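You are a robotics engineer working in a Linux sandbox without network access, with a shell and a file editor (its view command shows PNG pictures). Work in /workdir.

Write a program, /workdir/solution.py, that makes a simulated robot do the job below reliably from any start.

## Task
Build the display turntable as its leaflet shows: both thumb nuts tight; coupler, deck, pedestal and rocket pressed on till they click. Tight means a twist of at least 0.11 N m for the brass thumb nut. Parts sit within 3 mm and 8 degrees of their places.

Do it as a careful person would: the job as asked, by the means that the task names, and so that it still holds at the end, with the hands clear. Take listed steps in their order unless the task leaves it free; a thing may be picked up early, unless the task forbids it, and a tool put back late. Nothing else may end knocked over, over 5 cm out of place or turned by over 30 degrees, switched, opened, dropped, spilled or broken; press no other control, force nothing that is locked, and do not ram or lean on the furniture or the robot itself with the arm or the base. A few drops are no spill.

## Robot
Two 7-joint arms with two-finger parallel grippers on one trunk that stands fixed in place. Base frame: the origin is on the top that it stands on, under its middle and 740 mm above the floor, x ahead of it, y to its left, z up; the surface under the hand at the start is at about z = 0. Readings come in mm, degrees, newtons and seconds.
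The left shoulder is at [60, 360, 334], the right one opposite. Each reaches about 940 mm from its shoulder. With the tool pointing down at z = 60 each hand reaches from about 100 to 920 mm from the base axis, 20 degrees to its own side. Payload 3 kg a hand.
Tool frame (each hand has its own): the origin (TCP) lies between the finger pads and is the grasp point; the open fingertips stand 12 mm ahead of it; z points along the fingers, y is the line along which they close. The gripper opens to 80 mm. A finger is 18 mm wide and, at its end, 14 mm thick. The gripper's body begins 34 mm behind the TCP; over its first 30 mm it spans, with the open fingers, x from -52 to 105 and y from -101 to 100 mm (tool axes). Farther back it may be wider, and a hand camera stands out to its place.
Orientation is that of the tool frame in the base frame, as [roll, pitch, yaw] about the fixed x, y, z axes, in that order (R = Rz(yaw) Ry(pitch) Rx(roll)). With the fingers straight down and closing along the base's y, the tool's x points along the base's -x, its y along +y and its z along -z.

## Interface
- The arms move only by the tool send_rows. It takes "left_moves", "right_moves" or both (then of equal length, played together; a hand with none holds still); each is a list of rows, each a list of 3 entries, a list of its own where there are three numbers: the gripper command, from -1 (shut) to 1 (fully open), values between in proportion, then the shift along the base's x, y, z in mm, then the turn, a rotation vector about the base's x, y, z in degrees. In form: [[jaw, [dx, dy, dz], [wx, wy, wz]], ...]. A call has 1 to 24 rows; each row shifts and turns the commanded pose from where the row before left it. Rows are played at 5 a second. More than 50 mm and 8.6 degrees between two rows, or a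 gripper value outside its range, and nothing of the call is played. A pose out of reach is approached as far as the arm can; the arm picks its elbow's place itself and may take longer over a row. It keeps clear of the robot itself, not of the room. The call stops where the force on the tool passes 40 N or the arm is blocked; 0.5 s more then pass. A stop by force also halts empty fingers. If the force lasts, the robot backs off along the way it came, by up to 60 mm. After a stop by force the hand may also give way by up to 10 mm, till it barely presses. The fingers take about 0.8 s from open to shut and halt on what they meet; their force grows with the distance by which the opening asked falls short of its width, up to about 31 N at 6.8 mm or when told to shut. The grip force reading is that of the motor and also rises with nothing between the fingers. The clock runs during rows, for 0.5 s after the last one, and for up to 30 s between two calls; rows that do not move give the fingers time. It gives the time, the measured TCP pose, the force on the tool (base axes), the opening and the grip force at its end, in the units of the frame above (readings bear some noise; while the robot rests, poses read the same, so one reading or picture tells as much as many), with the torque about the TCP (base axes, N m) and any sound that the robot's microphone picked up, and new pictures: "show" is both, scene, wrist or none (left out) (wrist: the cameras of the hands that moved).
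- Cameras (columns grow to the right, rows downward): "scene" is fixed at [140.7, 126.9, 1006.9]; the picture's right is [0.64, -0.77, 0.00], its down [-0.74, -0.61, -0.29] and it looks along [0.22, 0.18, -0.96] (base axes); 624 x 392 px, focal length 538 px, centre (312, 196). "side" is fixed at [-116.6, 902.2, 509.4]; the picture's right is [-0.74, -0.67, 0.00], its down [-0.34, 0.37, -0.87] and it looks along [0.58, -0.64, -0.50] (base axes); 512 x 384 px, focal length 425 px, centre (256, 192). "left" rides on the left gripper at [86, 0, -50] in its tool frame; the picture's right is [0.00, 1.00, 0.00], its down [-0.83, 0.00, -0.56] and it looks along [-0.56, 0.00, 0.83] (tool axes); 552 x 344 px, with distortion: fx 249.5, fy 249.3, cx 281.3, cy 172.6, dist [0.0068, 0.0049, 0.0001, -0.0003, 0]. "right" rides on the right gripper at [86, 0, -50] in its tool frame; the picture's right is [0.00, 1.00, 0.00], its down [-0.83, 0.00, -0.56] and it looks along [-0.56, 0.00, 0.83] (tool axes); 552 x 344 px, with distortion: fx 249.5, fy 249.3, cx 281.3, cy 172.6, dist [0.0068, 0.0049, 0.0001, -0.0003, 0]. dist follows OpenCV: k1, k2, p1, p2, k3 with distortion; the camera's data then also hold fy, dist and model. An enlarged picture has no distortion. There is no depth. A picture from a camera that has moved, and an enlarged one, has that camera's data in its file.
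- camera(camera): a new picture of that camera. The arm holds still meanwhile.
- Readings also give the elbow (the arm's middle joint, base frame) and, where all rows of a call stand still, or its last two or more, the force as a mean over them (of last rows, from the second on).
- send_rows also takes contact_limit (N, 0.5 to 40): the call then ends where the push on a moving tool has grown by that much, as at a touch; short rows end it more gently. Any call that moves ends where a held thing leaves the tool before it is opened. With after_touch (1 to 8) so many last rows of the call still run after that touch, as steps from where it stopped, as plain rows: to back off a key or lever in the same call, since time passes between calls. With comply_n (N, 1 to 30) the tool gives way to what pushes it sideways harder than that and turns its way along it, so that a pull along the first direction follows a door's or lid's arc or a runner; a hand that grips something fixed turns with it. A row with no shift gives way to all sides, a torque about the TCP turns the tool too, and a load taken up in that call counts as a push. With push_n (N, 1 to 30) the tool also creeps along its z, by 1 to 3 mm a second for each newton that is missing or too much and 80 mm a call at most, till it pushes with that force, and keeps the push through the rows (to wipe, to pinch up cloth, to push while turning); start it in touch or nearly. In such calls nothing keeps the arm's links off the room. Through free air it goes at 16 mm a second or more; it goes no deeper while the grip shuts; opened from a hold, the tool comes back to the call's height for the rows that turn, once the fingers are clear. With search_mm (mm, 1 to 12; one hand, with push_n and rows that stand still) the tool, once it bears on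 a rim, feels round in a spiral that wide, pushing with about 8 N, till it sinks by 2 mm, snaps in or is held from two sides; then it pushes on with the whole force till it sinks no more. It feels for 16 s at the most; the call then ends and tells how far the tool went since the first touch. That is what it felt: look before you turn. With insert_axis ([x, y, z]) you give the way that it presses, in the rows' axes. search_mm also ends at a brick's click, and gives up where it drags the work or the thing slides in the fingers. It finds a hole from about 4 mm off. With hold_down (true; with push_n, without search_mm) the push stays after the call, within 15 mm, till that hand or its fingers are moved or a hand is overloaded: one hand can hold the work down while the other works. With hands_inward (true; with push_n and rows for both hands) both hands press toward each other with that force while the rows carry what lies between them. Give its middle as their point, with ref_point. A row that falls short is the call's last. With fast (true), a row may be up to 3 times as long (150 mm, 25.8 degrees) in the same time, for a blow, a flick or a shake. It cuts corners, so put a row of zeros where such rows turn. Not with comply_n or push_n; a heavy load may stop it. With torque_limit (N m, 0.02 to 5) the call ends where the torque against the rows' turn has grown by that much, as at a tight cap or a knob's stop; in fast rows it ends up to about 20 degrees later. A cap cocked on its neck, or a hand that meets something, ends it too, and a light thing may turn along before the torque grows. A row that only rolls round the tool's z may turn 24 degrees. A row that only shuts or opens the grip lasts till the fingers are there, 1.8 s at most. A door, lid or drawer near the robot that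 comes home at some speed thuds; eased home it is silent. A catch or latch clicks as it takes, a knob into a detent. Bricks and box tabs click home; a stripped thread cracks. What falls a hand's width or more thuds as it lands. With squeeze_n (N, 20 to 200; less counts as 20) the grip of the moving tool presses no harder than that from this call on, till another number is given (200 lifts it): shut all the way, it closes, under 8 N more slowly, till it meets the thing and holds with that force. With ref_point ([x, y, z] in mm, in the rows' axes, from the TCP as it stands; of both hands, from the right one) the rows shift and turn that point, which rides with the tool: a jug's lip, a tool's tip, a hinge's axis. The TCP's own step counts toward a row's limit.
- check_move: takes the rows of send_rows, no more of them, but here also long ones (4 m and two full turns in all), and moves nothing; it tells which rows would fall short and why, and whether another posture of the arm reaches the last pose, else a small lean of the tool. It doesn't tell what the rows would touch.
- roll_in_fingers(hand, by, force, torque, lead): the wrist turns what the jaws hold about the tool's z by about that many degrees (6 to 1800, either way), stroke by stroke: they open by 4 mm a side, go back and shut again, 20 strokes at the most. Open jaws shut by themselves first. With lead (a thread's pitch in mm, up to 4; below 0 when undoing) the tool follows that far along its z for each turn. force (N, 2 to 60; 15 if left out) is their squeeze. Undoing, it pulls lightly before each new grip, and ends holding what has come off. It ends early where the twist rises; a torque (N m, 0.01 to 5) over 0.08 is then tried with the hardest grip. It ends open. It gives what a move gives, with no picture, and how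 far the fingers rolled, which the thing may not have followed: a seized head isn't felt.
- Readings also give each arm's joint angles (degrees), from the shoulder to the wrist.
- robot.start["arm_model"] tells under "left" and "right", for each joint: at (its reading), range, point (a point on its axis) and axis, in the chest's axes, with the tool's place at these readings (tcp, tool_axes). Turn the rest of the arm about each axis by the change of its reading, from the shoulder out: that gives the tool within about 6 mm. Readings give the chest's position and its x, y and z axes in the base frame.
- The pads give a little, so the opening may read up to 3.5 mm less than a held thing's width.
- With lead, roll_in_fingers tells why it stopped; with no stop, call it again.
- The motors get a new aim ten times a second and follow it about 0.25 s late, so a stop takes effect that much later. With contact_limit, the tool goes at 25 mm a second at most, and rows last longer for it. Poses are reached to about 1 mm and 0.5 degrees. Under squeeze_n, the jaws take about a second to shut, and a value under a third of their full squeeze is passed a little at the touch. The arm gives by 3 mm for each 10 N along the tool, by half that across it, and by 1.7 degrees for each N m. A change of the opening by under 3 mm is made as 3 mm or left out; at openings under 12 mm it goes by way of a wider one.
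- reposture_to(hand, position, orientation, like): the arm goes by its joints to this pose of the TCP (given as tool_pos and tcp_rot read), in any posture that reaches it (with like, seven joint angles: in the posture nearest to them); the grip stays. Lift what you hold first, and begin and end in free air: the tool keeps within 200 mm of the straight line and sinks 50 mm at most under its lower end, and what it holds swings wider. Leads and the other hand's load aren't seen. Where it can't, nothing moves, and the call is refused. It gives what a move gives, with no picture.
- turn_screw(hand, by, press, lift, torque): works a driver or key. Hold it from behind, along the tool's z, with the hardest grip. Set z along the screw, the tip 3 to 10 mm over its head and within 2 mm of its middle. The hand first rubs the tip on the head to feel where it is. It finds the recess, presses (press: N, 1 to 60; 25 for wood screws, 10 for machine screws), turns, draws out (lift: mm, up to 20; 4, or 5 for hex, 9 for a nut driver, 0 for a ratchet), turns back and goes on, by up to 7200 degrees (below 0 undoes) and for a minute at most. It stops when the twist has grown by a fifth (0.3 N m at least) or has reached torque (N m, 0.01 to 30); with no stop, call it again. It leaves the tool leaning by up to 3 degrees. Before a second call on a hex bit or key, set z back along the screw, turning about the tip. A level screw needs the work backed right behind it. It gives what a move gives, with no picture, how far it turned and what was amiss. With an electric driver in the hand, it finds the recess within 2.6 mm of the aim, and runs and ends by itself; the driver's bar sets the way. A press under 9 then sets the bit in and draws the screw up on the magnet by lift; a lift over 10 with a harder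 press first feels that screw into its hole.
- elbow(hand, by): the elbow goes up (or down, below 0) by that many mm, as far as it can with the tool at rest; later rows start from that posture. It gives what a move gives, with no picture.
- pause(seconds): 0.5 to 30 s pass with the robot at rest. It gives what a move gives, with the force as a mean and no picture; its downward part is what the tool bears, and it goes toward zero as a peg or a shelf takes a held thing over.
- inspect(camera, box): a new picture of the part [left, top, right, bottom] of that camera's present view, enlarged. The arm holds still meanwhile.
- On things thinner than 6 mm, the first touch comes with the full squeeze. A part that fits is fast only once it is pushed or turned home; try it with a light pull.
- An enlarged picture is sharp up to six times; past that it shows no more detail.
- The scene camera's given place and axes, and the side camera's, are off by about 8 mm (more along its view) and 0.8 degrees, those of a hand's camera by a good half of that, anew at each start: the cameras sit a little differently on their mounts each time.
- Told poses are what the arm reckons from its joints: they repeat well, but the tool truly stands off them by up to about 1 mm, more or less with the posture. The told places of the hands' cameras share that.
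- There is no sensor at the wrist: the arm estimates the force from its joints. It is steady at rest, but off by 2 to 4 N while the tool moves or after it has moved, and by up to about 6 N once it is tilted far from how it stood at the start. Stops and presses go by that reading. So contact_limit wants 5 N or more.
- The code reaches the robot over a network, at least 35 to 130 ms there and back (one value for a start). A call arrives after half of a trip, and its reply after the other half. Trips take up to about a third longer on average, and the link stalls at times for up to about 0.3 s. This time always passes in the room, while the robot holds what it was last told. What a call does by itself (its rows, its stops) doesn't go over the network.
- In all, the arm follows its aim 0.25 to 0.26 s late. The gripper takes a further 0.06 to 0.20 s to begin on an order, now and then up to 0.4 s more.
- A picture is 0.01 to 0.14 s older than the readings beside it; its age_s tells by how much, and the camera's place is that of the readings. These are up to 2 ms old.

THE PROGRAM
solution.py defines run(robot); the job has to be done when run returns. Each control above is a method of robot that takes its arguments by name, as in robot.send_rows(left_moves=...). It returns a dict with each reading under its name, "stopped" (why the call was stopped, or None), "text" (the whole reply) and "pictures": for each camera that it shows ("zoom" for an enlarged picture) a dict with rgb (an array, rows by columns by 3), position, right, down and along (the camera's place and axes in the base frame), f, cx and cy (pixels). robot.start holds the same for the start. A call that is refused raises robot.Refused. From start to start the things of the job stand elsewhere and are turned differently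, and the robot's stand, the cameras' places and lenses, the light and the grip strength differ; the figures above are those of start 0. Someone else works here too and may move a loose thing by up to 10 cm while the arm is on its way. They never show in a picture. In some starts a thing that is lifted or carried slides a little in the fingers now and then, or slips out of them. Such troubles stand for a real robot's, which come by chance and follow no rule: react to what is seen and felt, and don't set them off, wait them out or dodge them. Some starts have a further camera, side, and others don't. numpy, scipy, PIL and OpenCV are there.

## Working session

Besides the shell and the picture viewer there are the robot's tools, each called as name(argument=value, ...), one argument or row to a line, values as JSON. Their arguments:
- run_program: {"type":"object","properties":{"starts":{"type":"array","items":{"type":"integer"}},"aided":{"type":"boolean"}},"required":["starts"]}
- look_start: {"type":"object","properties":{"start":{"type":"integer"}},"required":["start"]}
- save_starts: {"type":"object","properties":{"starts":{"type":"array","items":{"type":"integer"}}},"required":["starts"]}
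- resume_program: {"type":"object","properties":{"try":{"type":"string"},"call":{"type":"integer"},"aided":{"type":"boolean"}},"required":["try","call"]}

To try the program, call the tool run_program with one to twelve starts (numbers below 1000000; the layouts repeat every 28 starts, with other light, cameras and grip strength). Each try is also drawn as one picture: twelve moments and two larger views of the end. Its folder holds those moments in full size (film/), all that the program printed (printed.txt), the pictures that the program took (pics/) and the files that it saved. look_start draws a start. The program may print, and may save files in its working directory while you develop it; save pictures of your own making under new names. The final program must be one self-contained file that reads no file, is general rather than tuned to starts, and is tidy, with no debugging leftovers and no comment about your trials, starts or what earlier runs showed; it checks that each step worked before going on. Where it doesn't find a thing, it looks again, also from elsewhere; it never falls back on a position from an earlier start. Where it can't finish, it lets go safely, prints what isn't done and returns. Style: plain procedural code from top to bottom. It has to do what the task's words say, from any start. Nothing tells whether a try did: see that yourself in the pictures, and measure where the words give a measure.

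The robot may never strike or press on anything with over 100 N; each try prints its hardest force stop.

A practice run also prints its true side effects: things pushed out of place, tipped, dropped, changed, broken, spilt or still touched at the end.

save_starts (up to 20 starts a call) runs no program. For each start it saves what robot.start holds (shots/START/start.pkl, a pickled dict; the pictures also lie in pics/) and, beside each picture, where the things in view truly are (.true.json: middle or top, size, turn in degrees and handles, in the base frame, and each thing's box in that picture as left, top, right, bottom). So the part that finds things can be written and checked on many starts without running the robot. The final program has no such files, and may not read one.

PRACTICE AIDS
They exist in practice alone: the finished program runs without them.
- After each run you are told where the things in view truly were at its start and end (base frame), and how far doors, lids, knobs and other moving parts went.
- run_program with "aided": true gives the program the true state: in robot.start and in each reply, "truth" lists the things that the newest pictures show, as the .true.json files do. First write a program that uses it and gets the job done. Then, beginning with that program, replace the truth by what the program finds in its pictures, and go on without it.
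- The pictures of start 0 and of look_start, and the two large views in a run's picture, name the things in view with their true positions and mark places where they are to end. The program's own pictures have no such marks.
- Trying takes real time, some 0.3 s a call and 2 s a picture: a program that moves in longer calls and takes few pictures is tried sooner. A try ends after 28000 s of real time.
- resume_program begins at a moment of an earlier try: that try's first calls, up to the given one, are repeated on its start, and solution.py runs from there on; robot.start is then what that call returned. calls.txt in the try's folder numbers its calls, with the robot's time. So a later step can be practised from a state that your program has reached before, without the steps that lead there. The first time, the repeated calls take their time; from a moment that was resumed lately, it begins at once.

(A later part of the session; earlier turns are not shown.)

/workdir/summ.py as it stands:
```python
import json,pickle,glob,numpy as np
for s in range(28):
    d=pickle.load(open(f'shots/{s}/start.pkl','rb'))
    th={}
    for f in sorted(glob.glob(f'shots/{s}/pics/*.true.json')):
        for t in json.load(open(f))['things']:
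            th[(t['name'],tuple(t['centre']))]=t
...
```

```bash
cd /workdir; ls; echo ------; cat runs/011_start26/log.txt | cut -c1-600
```

```text
e1.py
explib.py
fix009.pkl
ik.py
kin.py
mkx.sh
models.py
mont.py
parts.py
pics
runs
shapefit.py
shots
solution.py
start0
summ.py
t1.py
t2.py
t3.py
t4.py
v
vcore.py
xl.py
------
locate plinth [291.3  118.93   0.16   0.    -0.   -89.93] 0.95
locate spacer [426.61 385.51  -0.25  -0.    -0.    95.43] 0.95
grab [426.3 385.7  19.1] [-179.8, -0.1, 180.0] F[0.0, -0.1, 1.4] M[0.03, -0.07, 0.08] w11.6 g36.9 t14.9 | 
lift [425.3 385.5 129.3] [-179.7, -0.1, 180.0] F[0.0, 1.2, -0.9] M[0.04, 0.01, -0.01] w11.6 g36.8 t16.1 | 
inhand spacer change [ 0.71 -0.13  0.85 -0.26 -0.19  0.06] 0.97
plinth [291.5  119.13   0.07   0.11  -0.2  -89.84] 0.97
hover err [ 0.25 -0.78 -0.15 -0.19  0.07 -0.12] [323.3 105.6  79.1] [-179.7, 0.1, 140.0] F[0.1, 1.1, 0.8] M[-0.09, -0.1, 0.15] w11.6 g37.4 t21.4 | 
0 [323.1 105.5  75.5] [-179.7, 0.1, 140.0] F[0.1, 0.2, 1.4] M[0.08, -0.08, -0.01] w11.6 g36.8 t23.8 | stopped in row 4 (left hand): the force on the tool changed by as much as was asked; the commanded pose now lies on the row's line, as far along as the tool got STOP stopped in row 4 (left hand): the force on the tool changed by as much as was asked; the commanded pose now lies on the row's line, as far along as the tool got
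inhand spacer change [ 0.03  0.01 -0.03  0.2   0.31 -0.02] 0.98
   err [ 0.22 -0.37 28.98  0.15  0.24 -0.12]
inhand spacer change [ 0.01  0.01 -0.01 -0.    0.01 -0.04] 0.98
0.7 [323.8 105.3  75.8] [-179.7, 0.1, 140.0] F[0.4, 0.5, 1.8] M[0.08, -0.04, 0.04] w11.6 g36.7 t27.9 | stopped in row 4 (left hand): the force on the tool changed by as much as was asked; the commanded pose now lies on the row's line, as far along as the tool got STOP stopped in row 4 (left hand): the force on the tool changed by as much as was asked; the commanded pose now lies on the row's line, as far along as the tool got
inhand spacer change [-0.04  0.   -0.03  0.07  0.23 -0.03] 0.98
   err [ 0.41 -1.   29.23  0.39  0.3  -0.06]
inhand spacer change [ 0.01  0.   -0.   -0.01  0.   -0.03] 0.98
1.3 [323.8 105.3  75.8] [179.9, 0.4, 140.0] F[-0.9, -0.2, 2.1] M[0.1, -0.22, 0.06] w11.6 g37.0 t32.0 | stopped in row 4 (left hand): the force on the tool changed by as much as was asked; the commanded pose now lies on the row's line, as far along as the tool got STOP stopped in row 4 (left hand): the force on the tool changed by as much as was asked; the commanded pose now lies on the row's line, as far along as the tool got
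inhand spacer change [-0.02 -0.04 -0.03  0.01  0.22 -0.02] 0.98
   err [ 0.79 -1.22 29.56  0.3  -0.08  0.01]
inhand spacer change [ 0.    0.02  0.    0.01  0.   -0.02] 0.96
2 [324.8 105.6  75.8] [179.5, 0.7, 140.0] F[0.5, 0.9, 0.6] M[0.03, -0.03, 0.15] w11.6 g36.6 t36.3 | stopped in row 4 (left hand): the force on the tool changed by as much as was asked; the commanded pose now lies on the row's line, as far along as the tool got STOP stopped in row 4 (left hand): the force on the tool changed by as much as was asked; the commanded pose now lies on the row's line, as far along as the tool got
inhand spacer change [-0.02 -0.02 -0.07  0.    0.43 -0.  ] 0.98
   err [ 1.24 -1.52 29.51  0.38 -0.48  0.03]
inhand spacer change [-0.01  0.01  0.02  0.01  0.02 -0.03] 0.97
3 [326.2 105.2  75.7] [180.0, 1.3, 140.0] F[0.4, 0.5, 0.5] M[0.06, -0.01, 0.06] w11.6 g37.3 t40.5 | stopped in row 4 (left hand): the force on the tool changed by as much as was asked; the commanded pose now lies on the row's line, as far along as the tool got STOP stopped in row 4 (left hand): the force on the tool changed by as much as was asked; the commanded pose now lies on the row's line, as far along as the tool got
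inhand spacer change [-0.03 -0.   -0.04  0.01  0.28 -0.03] 0.96
   err [ 1.55 -3.26 29.26  0.11  0.09  0.08]
inhand spacer change [-0.02  0.02  0.01 -0.06 -0.01 -0.  ] 0.97
down [323.1 105.5  74.9] [180.0, 1.3, 140.0] F[0.4, 0.6, 0.5] M[0.07, -0.06, -0.08] w11.6 g37.7 t43.5 | stopped in row 3 (left hand): the force on the tool changed by as much as was asked; the commanded pose now lies on the row's line, as far along as the tool got STOP stopped in row 3 (left hand): the force on the tool changed by as much as was asked; the commanded pose now lies on the row's line, as far along as the tool got
up [322.3 105.7 135.5] [180.0, 1.3, 140.0] F[0.3, -0.7, -0.7] M[0.32, -0.1, -0.07] w23.7 g0.0 t45.9 | 
placed [ 0.16  0.18 -0.7  -0.21  0.04  0.  ] 0.9123799683199096
locate spacer [ 385.71  269.94   -0.2     0.     -0.   -150.14] 0.99
grab [384.8 270.1  18.8] [-179.9, 0.3, -179.8] F[0.4, -0.4, 2.0] M[0.29, -0.09, 0.14] w11.2 g37.4 t55.1 | 
lift [383.9 270.6 129.1] [-179.9, 0.3, -179.7] F[-0.5, -0.9, -1.0] M[0.2, -0.15, 0.04] w11.2 g36.9 t56.2 | 
inhand spacer change [-0.15 -0.14  0.43 -0.34  0.28 -0.04] 0.95
plinth [291.4  119.22   0.15   0.11  -0.25 -89.88] 0.91
hover err [ 0.34  0.04 -0.26  0.28  0.08 -0.27] [259.1 106.   79. ] [-179.5, 0.4, 139.7] F[0.7, 1.6, 1.0] M[-0.07, -0.08, 0.12] w11.4 g37.3 t61.4 | 
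search [259.2 106.6  45.8] [-179.7, 0.4, 139.8] F[0.0, 0.6, 0.3] M[0.12, -0.17, 0.15] w11.4 g37.0 t67.5 | the left tool went since the first touch: [-0.9, -0.6, -29.6]; stopped in row 3 (left hand): it sank and bears again, or is held from two sides; the commanded pose is now the measured one STOP stopped in row 3 (left hand): it sank and bears again, or is held from two sides; the commanded pose is now the measured one
inhand spacer change [-0.41 -0.04  0.07  0.22 -0.02  0.04] 0.8
down [259.2 106.6  46. ] [-179.7, 0.4, 139.7] F[-1.6, 1.0, 1.6] M[0.07, -0.33, 0.21] w11.4 g37.3 t68.6 | stopped in row 1 (left hand): the force on the tool changed by as much as was asked; the commanded pose now lies on the row's line, as far along as the tool got STOP stopped in row 1 (left hand): the force on the tool changed by as much as was asked; the commanded pose now lies on the row's line, as far along as the tool got
up [258.7 106.9 105.7] [-179.7, 0.4, 139.7] F[0.2, -0.3, 0.1] M[0.24, -0.11, 0.09] w23.5 g0.1 t71.0 | 
placed [-0.62 -0.31 -0.11  0.2   0.42  0.  ] 0.85882695329141
```

```bash
cd /workdir; cat explib.py; echo ------; cat ik.py; echo ------; cat vcore.py
```

```text
import numpy as np, cv2, pickle
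from scipy.spatial.transform import Rotation as Rot
S={}
def note(r):
    for k,v in r.items():
        if k!='pictures': S[k]=v
    return r
def pose(h):
    return np.array(S[h+'_tool_pos'],float), Rot.from_euler('xyz',S[h+'_tcp_rot'],degrees=True).as_matrix()
def down(yaw,pitch=0):
    # tool x toward -x at yaw 0; pitch>0 leans the fingers toward the camera side
    return Rot.from_euler('z',yaw,degrees=True).as_matrix()@np.diag([-1.,1,-1])@Rot.from_euler('y',pitch,degrees=True).as_matrix()
JAW={'left':1,'right':1}
def move(robot,h,p,R=None,jaw=None,step=45,**kw):
    p0,R0=pose(h)
    if R is None: R=R0
    if jaw is not None: JAW[h]=jaw
    d=np.array(p,float)-p0; w=Rot.from_matrix(R@R0.T).as_rotvec(degrees=True)
    n=int(max(1,np.ceil(np.linalg.norm(d)/step),np.ceil(np.linalg.norm(w)/8.4)))
    rows=[[JAW[h],(d/n).tolist(),(w/n).tolist()]]*n
    for i in range(0,n,24):
        r=note(robot.send_rows(**{h+'_moves':rows[i:i+24]},**kw))
        if r['stopped']: print('STOP',r['stopped']); break
    return r
def save(name,pic):
    cv2.imwrite(name+'.png',pic['rgb'][:,:,::-1]); pickle.dump(pic,open(name+'.pkl','wb'))
def proj(pic,P):
    d=np.asarray(P,float)-pic['position']; z=d@pic['along']
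    return np.stack([pic['cx']+pic['f']*(d@pic['right'])/z,pic['cy']+pic['f']*(d@pic['down'])/z],-1)
def zoom_at(robot,cam,pic,P,size):
    u=proj(pic,P); z=(np.asarray(P)-pic['position'])@pic['along']
    hh=size/2*pic['f']/z; hw=hh*1.6
    H,W=pic['rgb'].shape[:2]
    box=[int(max(0,u[0]-hw)),int(max(0,u[1]-hh)),int(min(W,u[0]+hw)),int(min(H,u[1]+hh))]
    return robot.inspect(camera=cam,box=box)['pictures']['zoom']
CAMP=np.array([86.,0,-50]); CAMA=np.array([-0.56,0,0.83]); CAMA/=np.linalg.norm(CAMA)
def lookpose(P,dist,yaw,pitch=0):
    R=down(yaw,pitch)
    return np.asarray(P,float)-R@(CAMP+dist*CAMA),R
LOG=open('log.txt','w')
def log(*a): print(*a,file=LOG,flush=True)
np.set_printoptions(precision=2,suppress=True,linewidth=200)
def rpy(R): return Rot.from_matrix(R).as_euler('xyz',degrees=True).tolist()
def goto(robot,h,p,R):
    p=np.asarray(p,float); q,L=postures(h,p,R,2)
    if len(q)==0: return None
    marg=np.minimum(q-RANGE[:,0],RANGE[:,1]-q).min(1)
    c=abs(q[:,2])+abs(q[:,4])+0.3*abs(q-S[h+'_joint angles']).sum(1)+30*np.maximum(0,6-marg)
    a=q[np.argmin(c)]
    try: return note(robot.reposture_to(hand=h,position=p.tolist(),orientation=rpy(R),like=a.tolist()))
    except robot.Refused as e: log('refused',p,a,e); return None
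def rec(robot,h,L,name,P=None,size=None,box=None,**kw):
    p=robot.camera(camera=h)['pictures'][h] if P is not None else None
    z=zoom_at(robot,h,p,P,size) if P is not None else robot.inspect(camera=h,box=box)['pictures']['zoom']
    z=dict(z); z['read']=dict(S); z['read'].pop('text',0); z['read'].pop('truth',0); z['hand']=h; z['name']=name; z.update(kw); L.append(z)
------
import numpy as np
from scipy.spatial.transform import Rotation as Rot
SH={'left':np.array([60.,360,334]),'right':np.array([60.,-360,334])}
SIGN={'left':np.array([-1,1,-1,1,-1,1,-1.]),'right':np.ones(7)}
RANGE=np.array([[-164,164],[-99,99],[-164,164],[6,174],[-164,164],[-33,179],[-209,119.]])
def unit(v): return v/np.linalg.norm(v,axis=-1,keepdims=True)
def dot(a,b): return (a*b).sum(-1)
def ang(a,b,axis): return np.degrees(np.arctan2(dot(np.cross(a,b),axis),dot(a,b)))
def postures(hand,p,R,step=4):
    """all joint solutions; returns q (n,7) and link points"""
    q7=np.repeat(np.arange(RANGE[6,0]+1,RANGE[6,1],step),4); n=len(q7)
    br=np.tile([1,1,-1,-1],n//4)[:,None]; fl=np.tile([1,-1,1,-1],n//4)
    t=np.radians(q7*SIGN[hand][6])[:,None]; x,y,z=R.T
    u=np.cos(t)*x-np.sin(t)*y; a6=np.cross(z,u)
    W=p-207*z+88*u; S=SH[hand]; v=W-S; d=np.linalg.norm(v,axis=1)[:,None]; v=v/d
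    A,B=np.hypot(316,82.5),np.hypot(384,82.5)
    with np.errstate(invalid='ignore'):
        gw=np.arccos((B*B+d*d-A*A)/(2*B*d)); gf=gw+np.arctan2(82.5,384)
        c=dot(v,a6)[:,None]; e1=unit(a6-c*v); e2=np.cross(v,e1)
        ca=-np.cos(gf)*c/(np.sin(gf)*np.sqrt(1-c*c)); w=ca*e1+br*np.sqrt(1-ca*ca)*e2
        f=np.cos(gf)*v+np.sin(gf)*w; a4=np.cross(v,w)
        gs=np.arccos((A*A+d*d-B*B)/(2*A*d))+np.arctan2(82.5,316)
        up=np.cos(gs)*v-np.sin(gs)*w
        E=S+316*up+82.5*np.cross(a4,up)
        q2=fl*np.degrees(np.arccos(up[:,2])); q1=np.arctan2(fl*up[:,1],fl*up[:,0])
    a2=np.stack([-np.sin(q1),np.cos(q1),0*q1],1)
    q=np.stack([np.degrees(q1),q2,ang(a2,a4,up),ang(up,f,a4)%360,ang(a4,a6,f),(ang(f,z,a6)+90)%360-90,q7*SIGN[hand][6]],1)*SIGN[hand]
    ok=np.all((q>RANGE[:,0])&(q<RANGE[:,1]),1)
    return q[ok],dict(W=W[ok],E=E[ok],f=f[ok],up=up[ok],a6=a6[ok],a4=a4[ok],a2=a2[ok],u=u[ok])
def down(yaw,pitch=0):
    return Rot.from_euler('z',yaw,degrees=True).as_matrix()@np.diag([-1.,1,-1])@Rot.from_euler('y',pitch,degrees=True).as_matrix()
if __name__=='__main__':
    from kin import *
    np.set_printoptions(precision=0,suppress=True,linewidth=200)
    for h in ('left','right'):
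        p=np.array([400,100,60.]);R=down(30,10)
        q,L=postures(h,p,R,20)
        for a in q[::3]:
            f=fk(a,d['arm_model'][h]); print(h,a,f[0]-p,abs(f[1]-R).max().round(3))
    for r in (140,170,200,230,260):
        q,L=postures('left',np.array([60+r,360,70.]),down(180),10)
        print('r',r)
        for a,W in zip(q,L['W']):
            if a[1]>-60 and abs(a[2])<100: print('  ',a,W-SH['left'])
------
import numpy as np, cv2
from scipy.spatial import ConvexHull
from scipy.spatial.transform import Rotation
from scipy.optimize import least_squares

def unit(v): 
    v=np.asarray(v,float); return v/np.linalg.norm(v,axis=-1,keepdims=True)
def frame(at=(0,0,0),turn=(0,0,0)):
    T=np.eye(4); T[:3,:3]=Rotation.from_rotvec(turn,degrees=True).as_matrix(); T[:3,3]=at; return T
def moved(T,P): return np.asarray(P,float)@T[:3,:3].T+T[:3,3]
inv=np.linalg.inv
def box(x,y,z): return np.array([[a,b,c] for a in x for b in y for c in z],float)
def ring(r,z,at=(0,0),n=40):
    a=np.arange(n)*2*np.pi/n; r=r*2/(1+np.cos(np.pi/n))
    return np.c_[at[0]+r*np.cos(a),at[1]+r*np.sin(a),np.full(n,float(z))]
def lathe(profile,at=(0,0),n=40): return np.vstack([ring(r,z,at,n) for r,z in profile])
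def model(solids,marks=(),step=1.0):
    rows=[];planes=[]
    def add(a,b,n1,n2,sharp,k):
        m=max(1,int(round(np.linalg.norm(b-a)/step))); w=min(1,np.linalg.norm(b-a)/m/step)
        for t in (np.arange(m)+.5)/m: rows.append(np.r_[a+t*(b-a),unit(b-a),n1,n2,sharp,k,w])
    for k,pts in enumerate(solids):
        h=ConvexHull(pts); N=h.equations[:,:3]
        planes.append(np.unique(h.equations.round(5),axis=0))
        for i,(tri,nb) in enumerate(zip(h.simplices,h.neighbors)):
            for c,j in enumerate(nb):
                if j>i and N[i]@N[j]<0.99999:
                    a,b=pts[np.delete(tri,c)]; add(a,b,N[i],N[j],N[i]@N[j]<0.8,k)
    for pts,n in marks:
        ns=np.broadcast_to(n,pts.shape)
        for a,b,m in zip(pts,np.roll(pts,-1,0),ns): add(a,b,m,m,True,-1)
    r=np.array(rows)
    return dict(at=r[:,:3],way=r[:,3:6],n1=r[:,6:9],n2=r[:,9:12],sharp=r[:,12]>0,solid=r[:,13].astype(int),weight=r[:,14],planes=planes,solids=solids)
def hidden(m,P,eye):
    d=eye-P; P=P+0.4*unit(d); out=np.zeros(len(P),bool)
    for pl in m['planes']:
        s=P@pl[:,:3].T+pl[:,3]+0.03; v=d@pl[:,:3].T
        t=-s/np.where(abs(v)<1e-9,1e-9,v)
        out|=np.maximum(np.where(v<0,t,0).max(1),0)<np.minimum(np.where(v>=0,t,1).min(1),1)
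    return out
def project(view,P):
    c=moved(inv(view['cam']),P); return c[...,:2]/c[...,2:]*view['f']+view['centre']
def outline(view,m,T,screens=()):
    eye=moved(inv(T),view['cam'][:3,3]); d=eye-m['at']
    f1,f2=(d*m['n1']).sum(1)>0,(d*m['n2']).sum(1)>0
    i=np.flatnonzero((f1!=f2)|(m['sharp']&f1&f2)); i=i[~hidden(m,m['at'][i],eye)]
    for s,U in screens: i=i[~hidden(s,moved(inv(U)@T,m['at'][i]),moved(inv(U),view['cam'][:3,3]))]
    u=project(view,moved(T,m['at'][i])); H,W=view['rgb'].shape[:2]
    ok=(u[:,0]>4)&(u[:,0]<W-5)&(u[:,1]>4)&(u[:,1]<H-5); i,u=i[ok],u[ok]
    t=project(view,moved(T,m['at'][i]+0.1*m['way'][i]))-u
    t=t/np.maximum(np.linalg.norm(t,axis=1,keepdims=True),1e-9)
    return i,u,np.c_[-t[:,1],t[:,0]]
def sample(img,u):
    u=u.astype(np.float32); return cv2.remap(img,u[...,0],u[...,1],cv2.INTER_LINEAR,borderMode=cv2.BORDER_REPLICATE)
def edges(view,u,n,reach):
    s=np.arange(-reach-1.5,reach+1.6,0.5); t=np.c_[n[:,1],-n[:,0]]
    line=u[:,None]+s[None,:,None]*n[:,None]
    c=sum(sample(view['soft'],line+k*t[:,None]) for k in (-1.5,0,1.5))/3
    g=np.linalg.norm(c[:,4:]-c[:,:-4],axis=2); s=s[2:-2]
    peak=(g[:,1:-1]>=g[:,:-2])&(g[:,1:-1]>g[:,2:])
    k=1+np.argmax(peak*np.sqrt(np.minimum(g[:,1:-1],60))*np.exp(-0.7*(s[1:-1]/reach)**2),1); r=np.arange(len(u))
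    a,b,c=g[r,k-1],g[r,k],g[r,k+1]
    off=s[k]+0.25*np.clip((a-c)/np.minimum(a-2*b+c,-1e-6),-1,1)
    return off,np.clip((b-3)/12,0,1)*peak[r,k-1]
def mkview(p,fix=np.eye(4)):
    T=np.eye(4); T[:3,:3]=Rotation.from_matrix(np.array([p['right'],p['down'],p['along']]).T).as_matrix(); T[:3,3]=p['position']
    return dict(told=T,cam=T@fix,f=p['f'],centre=np.array([p['cx'],p['cy']])-0.5,rgb=p['rgb'],soft=cv2.GaussianBlur(p['rgb'].astype(np.float32),(0,0),0.8))
def draw(view,items,scale=2,screens=()):
    im=cv2.resize(view['rgb'][:,:,::-1],None,fx=scale,fy=scale,interpolation=cv2.INTER_CUBIC)
    for m,T in items:
        i,u,n=outline(view,m,T,screens)
        for a in (u+0.5)*scale-0.5: cv2.circle(im,(int(a[0]*16),int(a[1]*16)),10,(255,0,255),-1,cv2.LINE_AA,4)
    return im
def fit(views,m,T,sigma,reaches,axes=np.eye(3),about=(0,0,0),screens=()):
    """sigma: prior spread of shift (mm) and turn (deg) along axes, about a point of the model"""
    T=T.copy(); total=np.zeros(6); prior=1/np.maximum(sigma,1e-3)**2
    for reach in reaches:
        A,b,w,n_all=[],[],[],0; o=moved(T,about)
        for v in views:
            i,u,n=outline(v,m,T,screens)
            if len(i)==0: continue
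            P=moved(T,m['at'][i]); c=moved(inv(v['cam']),P); k=v['f']/np.median(c[:,2])
            off,q=edges(v,u,n,max(2,reach*k))
            g=np.c_[n,-(n*c[:,:2]).sum(1)/c[:,2]]@v['cam'][:3,:3].T
            A.append(np.c_[g@axes,np.radians(np.cross(P-o,g))@axes]); b.append(off*c[:,2]/v['f']); w.append(q*m['weight'][i]); n_all+=m['weight'][i].sum()
        if not A: return T,0
        A,b,w=np.vstack(A),np.concatenate(b),np.concatenate(w); x=np.zeros(6); px=1/k
        for sc in (0.8,0.5,0.3,0.25):
            s=max(0.6*px,reach*sc); ww=w/(1+((b-A@x)/s)**2)**2/s**2*0.3
            x=np.linalg.solve(A.T@(A*ww[:,None])+np.diag(prior),A.T@(ww*b)-prior*total)
        total+=x; R=frame(turn=axes@x[3:])[:3,:3]
        T[:3,3]=R@(T[:3,3]-o)+o+axes@x[:3]; T[:3,:3]=R@T[:3,:3]
    return T,float((w*(abs(b-A@x)<max(1.2*px,0.15))).sum()/n_all)
```

```bash
cd /workdir; cat models.py; echo ------; cat xl.py; echo ------; cat e1.py; cat mkx.sh
```

```text
UP=np.array([0,0,1.])
def turned(P,a): return moved(frame(turn=(0,0,a)),P)
TOP=26.5
STUDS=[(14,31.5),(14,-31.5)]
MOD={}
MOD['plinth']=model([box((-88.8,88.8),(-88.8,88.8),(TOP-0.3,TOP))]+[lathe([(1.95,TOP),(1.95,55.7),(1.3,56.5)],s,16) for s in STUDS]+[turned(box((65,71),(-6,6),(TOP,TOP+8.8)),a) for a in (45,135,225,315)],step=1.2)
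MOD['spacer']=model([lathe([(6.2,0),(6.2,19.5)])],[(ring(2.35,19.5,n=20),UP),(ring(2.35,0,n=20),-UP)],0.6)
MOD['nut']=model([lathe([(9,3.7),(9,12.5)]),lathe([(5,0),(5,3.7)])],[(ring(2.35,12.5,n=20),UP),(ring(2.35,0,n=20),-UP)],0.6)
MOD['post']=model([box((-10,10),(-7,7),(0,24)),moved(frame((0,0,33),(90,0,0)),lathe([(7,-3.25),(8,-2.25),(8,2.25),(7,3.25)]))]+[box((-4.8,4.8),(s*3.6,s*6.8),(24,36.5)) for s in (1,-1)],step=0.8)
MOD['pedestal']=model([lathe([(21.9,0),(21.9,21),(14,26.5)],n=64),lathe([(14,26.5),(14,30)]),lathe([(4,30),(4,40),(3,41)],n=24)])
MOD['deck']=model([lathe([(80,0),(80,4)],n=96),lathe([(15,4),(15,18.6)])],step=1.5)
MOD['coupler']=model([lathe([(8.4,0),(8.4,10.8)]),lathe([(10.4,10.8),(10.4,13.4)]),lathe([(4.9,13.4),(4.9,24.3),(3.7,25.5)])]+[turned(box((9,38),(-3.7,3.7),(10.8,13.4)),a) for a in (0,90,180,270)],step=0.8)
MOD['motor']=model([lathe([(24,0),(24,19.5)],n=64),lathe([(5.1,19.5),(5.1,25.5)],(-14,0),24),lathe([(3.3,25.5),(3.3,34.7)],(-14,0),24),box((18.5,29.4),(-13.2,13.2),(0.6,18.4)),box((29.4,39.3),(-11.5,11.5),(4,18.4))]+[np.r_[lathe([(6.3,18),(6.3,19.55)],(0,s*31.5),24),box((-9.5,9.5),(s*21.3,),(18,19.55))] for s in (1,-1)],[(ring(2.37,19.55,(0,s*31.5),20),UP) for s in (1,-1)],0.8)
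FIN=np.array([[x,y,z] for x,z in ((8,8.2),(22.1,-0.5),(22.1,12.2),(11,30)) for y in (-1,1)])
MOD['rocket']=model([lathe([(9.5,0),(9.5,11.6)],n=32),lathe([(9.5,11.6),(12.05,22),(12.55,40),(12.03,58)],n=32),lathe([(12.03,58),(7.86,74.8),(1.4,86.6)],n=32)]+[turned(FIN,a) for a in (0,90,180,270)],[(ring(4.33,0,n=20),-UP)])
def fingers(w):
    return model([box((-9.2,9.2),(s*(w/2-0.4),s*(w/2+15)),(-8,11.8)) for s in (1,-1)]+[box((-11,11),(s*(w/2+4),s*(w/2+27)),(-40,-8)) for s in (1,-1)],step=50)
------
M0=frame((86.2,0,-50.2),(-26.8,-26.8,87.09))
FIX={'left':frame((0,0.84,-1.24))@frame((7.04,-0.31,8.13),(0.14,-0.14,0.57)),'right':frame((0,0.84,-1.24))@frame((-1.51,-3.26,-0.52),(-0.07,-0.02,0.02))}
def vec(T): return np.r_[T[:3,3],Rotation.from_matrix(T[:3,:3]).as_rotvec(degrees=True)]
def toolT(h):
    T=np.eye(4); T[:3,3],T[:3,:3]=pose(h); return T
def look(robot,h,P,size):
    cam=toolT(h)@M0@FIX[h]; c=moved(inv(cam),P); u=c[:2]/c[2]*249.5+[281.3,172.6]; hh=max(29,size/2*249.5/c[2]); hw=hh*1.6
    u=np.clip(u,[hw,hh],[552-hw,344-hh]) if hh<172 else np.array([276,172.])
    b=[int(max(0,u[0]-hw)),int(max(0,u[1]-hh)),int(min(552,u[0]+hw)),int(min(344,u[1]+hh))]
    v=mkview(robot.inspect(camera=h,box=b)['pictures']['zoom'],FIX[h]); v['tool']=v['told']@inv(M0); return v
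NP=[0]
def shot(name,v,items,screens=()):
    NP[0]+=1; cv2.imwrite('%02d_%s.png'%(NP[0],name),draw(v,items,1,screens))
def st(h='left',r=None):
    return f"{np.array(S[h+'_tool_pos'])} {S[h+'_tcp_rot']} F{S[h+'_ft_force']} M{S[h+'_moment']} w{S[h+'_opening']} g{S[h+'_grip_force']} t{S['time']}"+(' | '+extra(r) if r else '')
def extra(r): return '; '.join(l for l in r['text'].split('\n') if not l.startswith(('left','right','chest','time')) or 'hand' in l[:12])+(' STOP '+str(r['stopped']) if r['stopped'] else '')
def rows(robot,h,ds,jaw=None,**kw):
    if jaw is not None: JAW[h]=jaw
    return note(robot.send_rows(**{h+'_moves':[[JAW[h],list(map(float,d[:3])),list(map(float,d[3:])) or [0,0,0]] for d in ds]},**kw))
def locate(robot,h,name,T,size,yaw,dist=170,mid=(0,0,10),sig=(5,5,0.3,0,0,5)):
    q,R=lookpose(moved(T,mid),dist,yaw); goto(robot,h,q,R) or move(robot,h,q,R); note(robot.pause(seconds=0.5))
    v=look(robot,h,moved(T,mid),size); T,sc=fit([v],MOD[name],T,np.array(sig),[3,2,1.2,0.7,0.4,0.3],screens=[(fingers(S[h+'_opening']),v['tool'])])
    log('locate',name,vec(T),round(sc,2)); shot(name,v,[(MOD[name],T)]); return T,v
def inhand(robot,h,name,G,size,mid=(0,0,10),sig=(2,0.3,2,1,5,1)):
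    v=look(robot,h,moved(toolT(h)@G,mid),size); scr=[(fingers(S[h+'_opening']),v['tool'])]
    T,sc=fit([v],MOD[name],v['tool']@G,np.array(sig),[2.5,1.5,1,0.6,0.4,0.3],v['tool'][:3,:3],inv(G)[:3,3],scr)
    G2=inv(v['tool'])@T; log('inhand',name,'change',vec(G2@inv(G)),round(sc,2)); shot('in_'+name,v,[(MOD[name],T)],scr); return G2
def shift_to(robot,h,v,T,**kw):
    U=toolT(h); d=T[:3,3]-v['tool'][:3,3]; R=T[:3,:3]@v['tool'][:3,:3].T
    return move(robot,h,U[:3,3]+d,R@U[:3,:3],**kw)
def grab(robot,h,name,T,v,at,yaw,width,squeeze=200,pitch=0):
    W=np.eye(4); W[:3,:3]=down(yaw,pitch); W[:3,3]=moved(T,at); off=toolT(h)[:3,3]-v['tool'][:3,3]
    move(robot,h,W[:3,3]+off+[0,0,50],W[:3,:3],jaw=min(1,(width+12)/40-1)); r=move(robot,h,W[:3,3]+off,W[:3,:3],step=15)
    r=rows(robot,h,[[0,0,0]],jaw=-1,squeeze_n=squeeze); r=rows(robot,h,[[0,0,0]]*2); log('grab',st(h,r))
    r=move(robot,h,pose(h)[0]+[0,0,110]); log('lift',st(h,r)); return inv(W)@T
def truthT(T,name,k=0):
    t=[t for t in T if t['name'].endswith(name)][k]; c=t['centre']; U=frame((c[0]+1,c[1]-0.6,0),(0,0,t['yaw']))
    return U@frame((-11,0,0)) if name=='motor' else U
def carry(robot,h,name,G,PL,goal,hover,size=50,mid=(0,0,10),sig=(2,0.3,2,1,5,1)):
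    W=frame((0,0,hover+45))@PL@goal@inv(G); move(robot,h,np.r_[pose(h)[0][:2],max(W[2,3]+20,pose(h)[0][2])]); goto(robot,h,W[:3,3],W[:3,:3]); note(robot.pause(seconds=0.5))
    G=inhand(robot,h,name,G,size,mid,sig)
    v=look(robot,h,moved(PL,(0,0,35)),190); scr=[(fingers(S[h+'_opening']),v['tool']),(MOD[name],v['tool']@G)]
    PL,sc=fit([v],MOD['plinth'],PL,np.array([5,5,1,0.1,0.1,3]),[3,2,1,0.6,0.4],screens=scr); log('plinth',vec(PL),round(sc,2)); shot('pl',v,[(MOD['plinth'],PL)],scr)
    r=shift_to(robot,h,v,frame((0,0,hover))@PL@goal@inv(G),step=15)
    v=look(robot,h,moved(PL@goal,(0,0,hover)),size); log('hover err',vec(inv(frame((0,0,hover))@PL@goal)@v['tool']@G),st(h,r)); shot('hover',v,[(MOD['plinth'],PL),(MOD[name],v['tool']@G)])
    return G,PL,v
------
def run(robot):
    note(robot.start); T=robot.start['truth']; h='left'
    move(robot,'right',[400,-400,350])
    PL,v=locate(robot,h,'plinth',truthT(T,'plinth'),200,-60,230,(0,0,30))
    for k in (0,1):
        P,v=locate(robot,h,'spacer',truthT(T,'spacer',k),40,0 if k==0 else -40,200)
        G=grab(robot,h,'spacer',P,v,(0,0,19),0,12.4)
        goal=inv(PL)@frame(moved(PL,(*STUDS[k],TOP)),(0,0,-40))@frame(turn=vec(P)[3:])
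        G,PL,v=carry(robot,h,'spacer',G,PL,goal,33,40)
        if k==0:
            for off in (0,0.7,1.3,2,3):
                rows(robot,h,[[off,0,4],[0,0,-4]])
                r=rows(robot,h,[[0,0,-2]]*5,contact_limit=5); log(off,st(h,r))
                G2=inhand(robot,h,'spacer',G,40); v2=look(robot,h,moved(PL@goal,(0,0,30)),40); log('   err',vec(inv(PL@goal)@v2['tool']@G2))
                rows(robot,h,[[0,0,v['tool'][2,3]-v2['tool'][2,3]]]); v2=look(robot,h,moved(PL@goal,(0,0,30)),40); G=inhand(robot,h,'spacer',G2,40)
                shift_to(robot,h,v2,frame((0,0,33))@PL@goal@inv(G))
        else:
            rows(robot,h,[[1.5,1.5,-2]])
            r=rows(robot,h,[[0,0,0]]*3,push_n=8,search_mm=4); log('search',st(h,r)); G=inhand(robot,h,'spacer',G,40)
        n=int((pose(h)[0][2]-TOP-17)/4)+1
        r=rows(robot,h,[[0,0,-4]]*n,contact_limit=6); log('down',st(h,r))
        r=rows(robot,h,[[0,0,0]],jaw=-0.4); r=move(robot,h,pose(h)[0]+[0,0,60],step=15); log('up',st(h,r))
        v=look(robot,h,moved(PL@goal,(0,0,10)),50); Q,sc=fit([v],MOD['spacer'],PL@goal,np.array([1,1,3,1,1,0]),[2,1,0.5,0.3]); log('placed',vec(inv(PL@goal)@Q),sc); shot('placed',v,[(MOD['spacer'],Q)])
        move(robot,h,pose(h)[0]+[0,0,60],jaw=1)
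#!/bin/bash
(cat explib.py; sed '/^if __name__/,$d' ik.py; cat vcore.py models.py xl.py; cat $1) > solution.py
```

```bash
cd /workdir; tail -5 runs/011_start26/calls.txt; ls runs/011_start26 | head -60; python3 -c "
import json,glob
for f in glob.glob('shots/26/pics/*.true.json')[:1]+glob.glob('shots/26/*.true.json')[:1]:
    print(f)
"; ls shots/26 shots/26/pics; python3 summ.py | sed -n '/^26/,/^27/p' | cut -c1-900
```

```text
83 68.6 s send_rows
84 69.6 s send_rows
85 71.0 s send_rows
86 71.0 s inspect
87 72.5 s send_rows
01_plinth.png
02_spacer.png
03_in_spacer.png
04_pl.png
05_hover.png
06_in_spacer.png
07_in_spacer.png
08_in_spacer.png
09_in_spacer.png
10_in_spacer.png
11_in_spacer.png
12_in_spacer.png
13_in_spacer.png
14_in_spacer.png
15_in_spacer.png
16_placed.png
17_spacer.png
18_in_spacer.png
19_pl.png
20_hover.png
21_in_spacer.png
22_placed.png
calls.txt
film
film.png
log.txt
pics
printed.txt
solution.py
shots/26/pics/000_side.true.json
shots/26:
pics
start.pkl

shots/26/pics:
000_left.json
000_left.png
000_left.true.json
000_right.json
000_right.png
000_right.true.json
000_scene.json
000_scene.png
000_scene.true.json
000_side.json
000_side.png
000_side.true.json
```

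```bash
cd /workdir; cat mont.py; cat summ.py; nproc; free -g; python3 -c "import cv2,scipy,numpy;print(cv2.__version__,scipy.__version__,numpy.__version__)"
```

```text
import cv2,sys,numpy as np,glob
def mont(files,out,cols=3,flip=False,scale=1,label=True):
    ims=[]
    for f in files:
        im=cv2.imread(f) if isinstance(f,str) else f
        if flip: im=im[::-1,::-1].copy()
        if scale!=1: im=cv2.resize(im,None,fx=scale,fy=scale,interpolation=cv2.INTER_CUBIC if scale>1 else cv2.INTER_AREA)
        if label and isinstance(f,str): cv2.putText(im,f.split('/')[-1][:-4],(3,14),0,0.45,(0,0,255),1)
        ims.append(im)
    H=max(i.shape[0] for i in ims); W=max(i.shape[1] for i in ims)
    rows=(len(ims)+cols-1)//cols
    M=np.zeros((rows*H,cols*W,3),np.uint8)
    for k,im in enumerate(ims): M[k//cols*H:k//cols*H+im.shape[0],k%cols*W:k%cols*W+im.shape[1]]=im
    cv2.imwrite(out,M)
if __name__=='__main__':
    a=sys.argv[1:]; flip='-f' in a; a=[x for x in a if x!='-f']
    sc=1
    if '-s' in a: i=a.index('-s'); sc=float(a[i+1]); a=a[:i]+a[i+2:]
    mont(a[2:],a[0],int(a[1]),flip,sc)
import json,pickle,glob,numpy as np
for s in range(28):
    d=pickle.load(open(f'shots/{s}/start.pkl','rb'))
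    th={}
    for f in sorted(glob.glob(f'shots/{s}/pics/*.true.json')):
        for t in json.load(open(f))['things']:
            th[(t['name'],tuple(t['centre']))]=t
    print('---',s,[c for c in ('scene','side','left','right') if c in d['pictures']], 'L',d['left_tool_pos'],'R',d['right_tool_pos'],'cam',d['pictures']['scene']['position'], d['chest position'])
    print('   ', '; '.join(f"{k[0].split()[-1]} {int(k[1][0])},{int(k[1][1])},{int(k[1][2])} y{int(t.get('yaw',999))}"+(f" t{t['tilt']}" if t.get('tilt') else '') for k,t in sorted(th.items())))
2
               total        used        free      shared  buff/cache   available
Mem:               3           0           3           0           0           3
Swap:              0           0           0
4.12.0 1.16.1 2.3.5
```

```bash
cd /workdir; python3 summ.py | grep -A1 -e '--- 26' | cut -c1-1200; python3 -c "
import json
d=json.load(open('shots/26/pics/000_side.true.json'))
for t in d['things']: print(t)
" | cut -c1-330
```

```text
--- 26 ['scene', 'side', 'left', 'right'] L [455.2, 432.9, 336.5] R [485.3, -0.8, 257.9] cam [ 141.4  127.5 1019.8] [0.1, 0.3, 334.0]
    nut 364,1,7 y-84; nut 426,332,7 y-22; coupler 229,405,13 y-153; rocket 419,-149,15 y-7 t102; spacer 385,270,10 y-149; spacer 426,386,10 y93; rack 340,325,7 y-90; post 378,379,21 y-93; post 411,74,21 y-83; post 422,168,21 y-78; post 445,37,21 y-68; deck 211,-76,10 y93; pedestal 391,-66,21 y81; plinth 290,120,28 y-90; motor 204,287,18 y-74; leaflet 584,120,133 y-90
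{'name': 'square turntable plinth', 'centre': [290.0, 120.0, 28.0], 'size': [180.0, 180.0, 56.0], 'yaw': -90.0, 'tilt': 0, 'foot_top_z': [0.0, 57.0], 'box': [286, 186, 395, 266]}
{'name': 'teal gear motor', 'centre': [204.0, 287.0, 18.0], 'size': [72.0, 74.0, 36.0], 'yaw': -74.0, 'tilt': 0, 'foot_top_z': [0.0, 36.0], 'box': [323, 270, 370, 305]}
{'name': 'nylon spacer', 'centre': [426.0, 386.0, 10.0], 'size': [12.0, 12.0, 20.0], 'yaw': 93.0, 'tilt': 0, 'foot_top_z': [0.0, 20.0], 'box': [201, 256, 209, 269]}
{'name': 'nylon spacer', 'centre': [385.0, 270.0, 10.0], 'size': [12.0, 12.0, 20.0], 'yaw': -149.0, 'tilt': 0, 'foot_top_z': [0.0, 20.0], 'box': [261, 235, 268, 247]}
{'name': 'roller post', 'centre': [378.0, 379.0, 21.0], 'size': [20.0, 14.0, 41.0], 'yaw': -93.0, 'tilt': 0, 'foot_top_z': [0.0, 41.0], 'box': [220, 255, 235, 281]}
{'name': 'roller post', 'centre': [422.0, 168.0, 21.0], 'size': [20.0, 14.0, 41.0], 'yaw': -78.0, 'tilt': 0, 'foot_top_z': [0.0, 41.0], 'box': [276, 198, 286, 219]}
{'name': 'roller post', 'centre': [445.0, 37.0, 21.0], 'size': [20.0, 14.0, 41.0], 'yaw': -68.0, 'tilt': 0, 'foot_top_z': [0.0, 41.0], 'box': [303, 172, 311, 191]}
{'name': 'roller post', 'centre': [411.0, 74.0, 21.0], 'size': [20.0, 14.0, 41.0], 'yaw': -83.0, 'tilt': 0, 'foot_top_z': [0.0, 41.0], 'box': [306, 182, 316, 202]}
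{'name': 'brass thumb nut', 'centre': [364.0, 1.0, 7.0], 'size': [18.0, 18.0, 13.0], 'yaw': -84.0, 'tilt': 0, 'foot_top_z': [0.0, 13.0]}
{'name': 'brass thumb nut', 'centre': [426.0, 332.0, 7.0], 'size': [18.0, 18.0, 13.0], 'yaw': -22.0, 'tilt': 0, 'foot_top_z': [0.0, 13.0], 'box': [221, 244, 231, 255]}
{'name': 'cross coupler', 'centre': [229.0, 405.0, 13.0], 'size': [77.0, 77.0, 26.0], 'yaw': -153.0, 'tilt': 0, 'foot_top_z': [0.0, 26.0], 'box': [266, 300, 319, 339]}
{'name': 'round card deck', 'centre': [211.0, -76.0, 10.0], 'size': [160.0, 160.0, 20.0], 'yaw': 93.0, 'tilt': 0, 'foot_top_z': [0.0, 20.0], 'box': [389, 188, 394, 206]}
{'name': 'round pedestal', 'centre': [391.0, -66.0, 21.0], 'size': [44.0, 44.0, 41.0], 'yaw': 81.0, 'tilt': 0, 'foot_top_z': [0.0, 41.0], 'box': [341, 163, 361, 184]}
{'name': 'model rocket', 'centre': [419.0, -149.0, 15.0], 'size': [46.0, 46.0, 87.0], 'yaw': -7.0, 'tilt': 102, 'foot_top_z': [-17.0, 46.0], 'box': [343, 152, 377, 170]}
{'name': 'turntable leaflet', 'centre': [584.0, 120.0, 133.0], 'size': [420.0, 193.0, 265.0], 'yaw': -90.0, 'tilt': 0, 'foot_top_z': [0.0, 265.0], 'box': [133, 49, 321, 239]}
{'name': 'pin rack', 'centre': [340.0, 325.0, 7.0], 'size': [122.0, 28.0, 14.0], 'yaw': -90.0, 'tilt': 0, 'foot_top_z': [0.0, 14.0], 'box': [236, 247, 293, 291]}
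```

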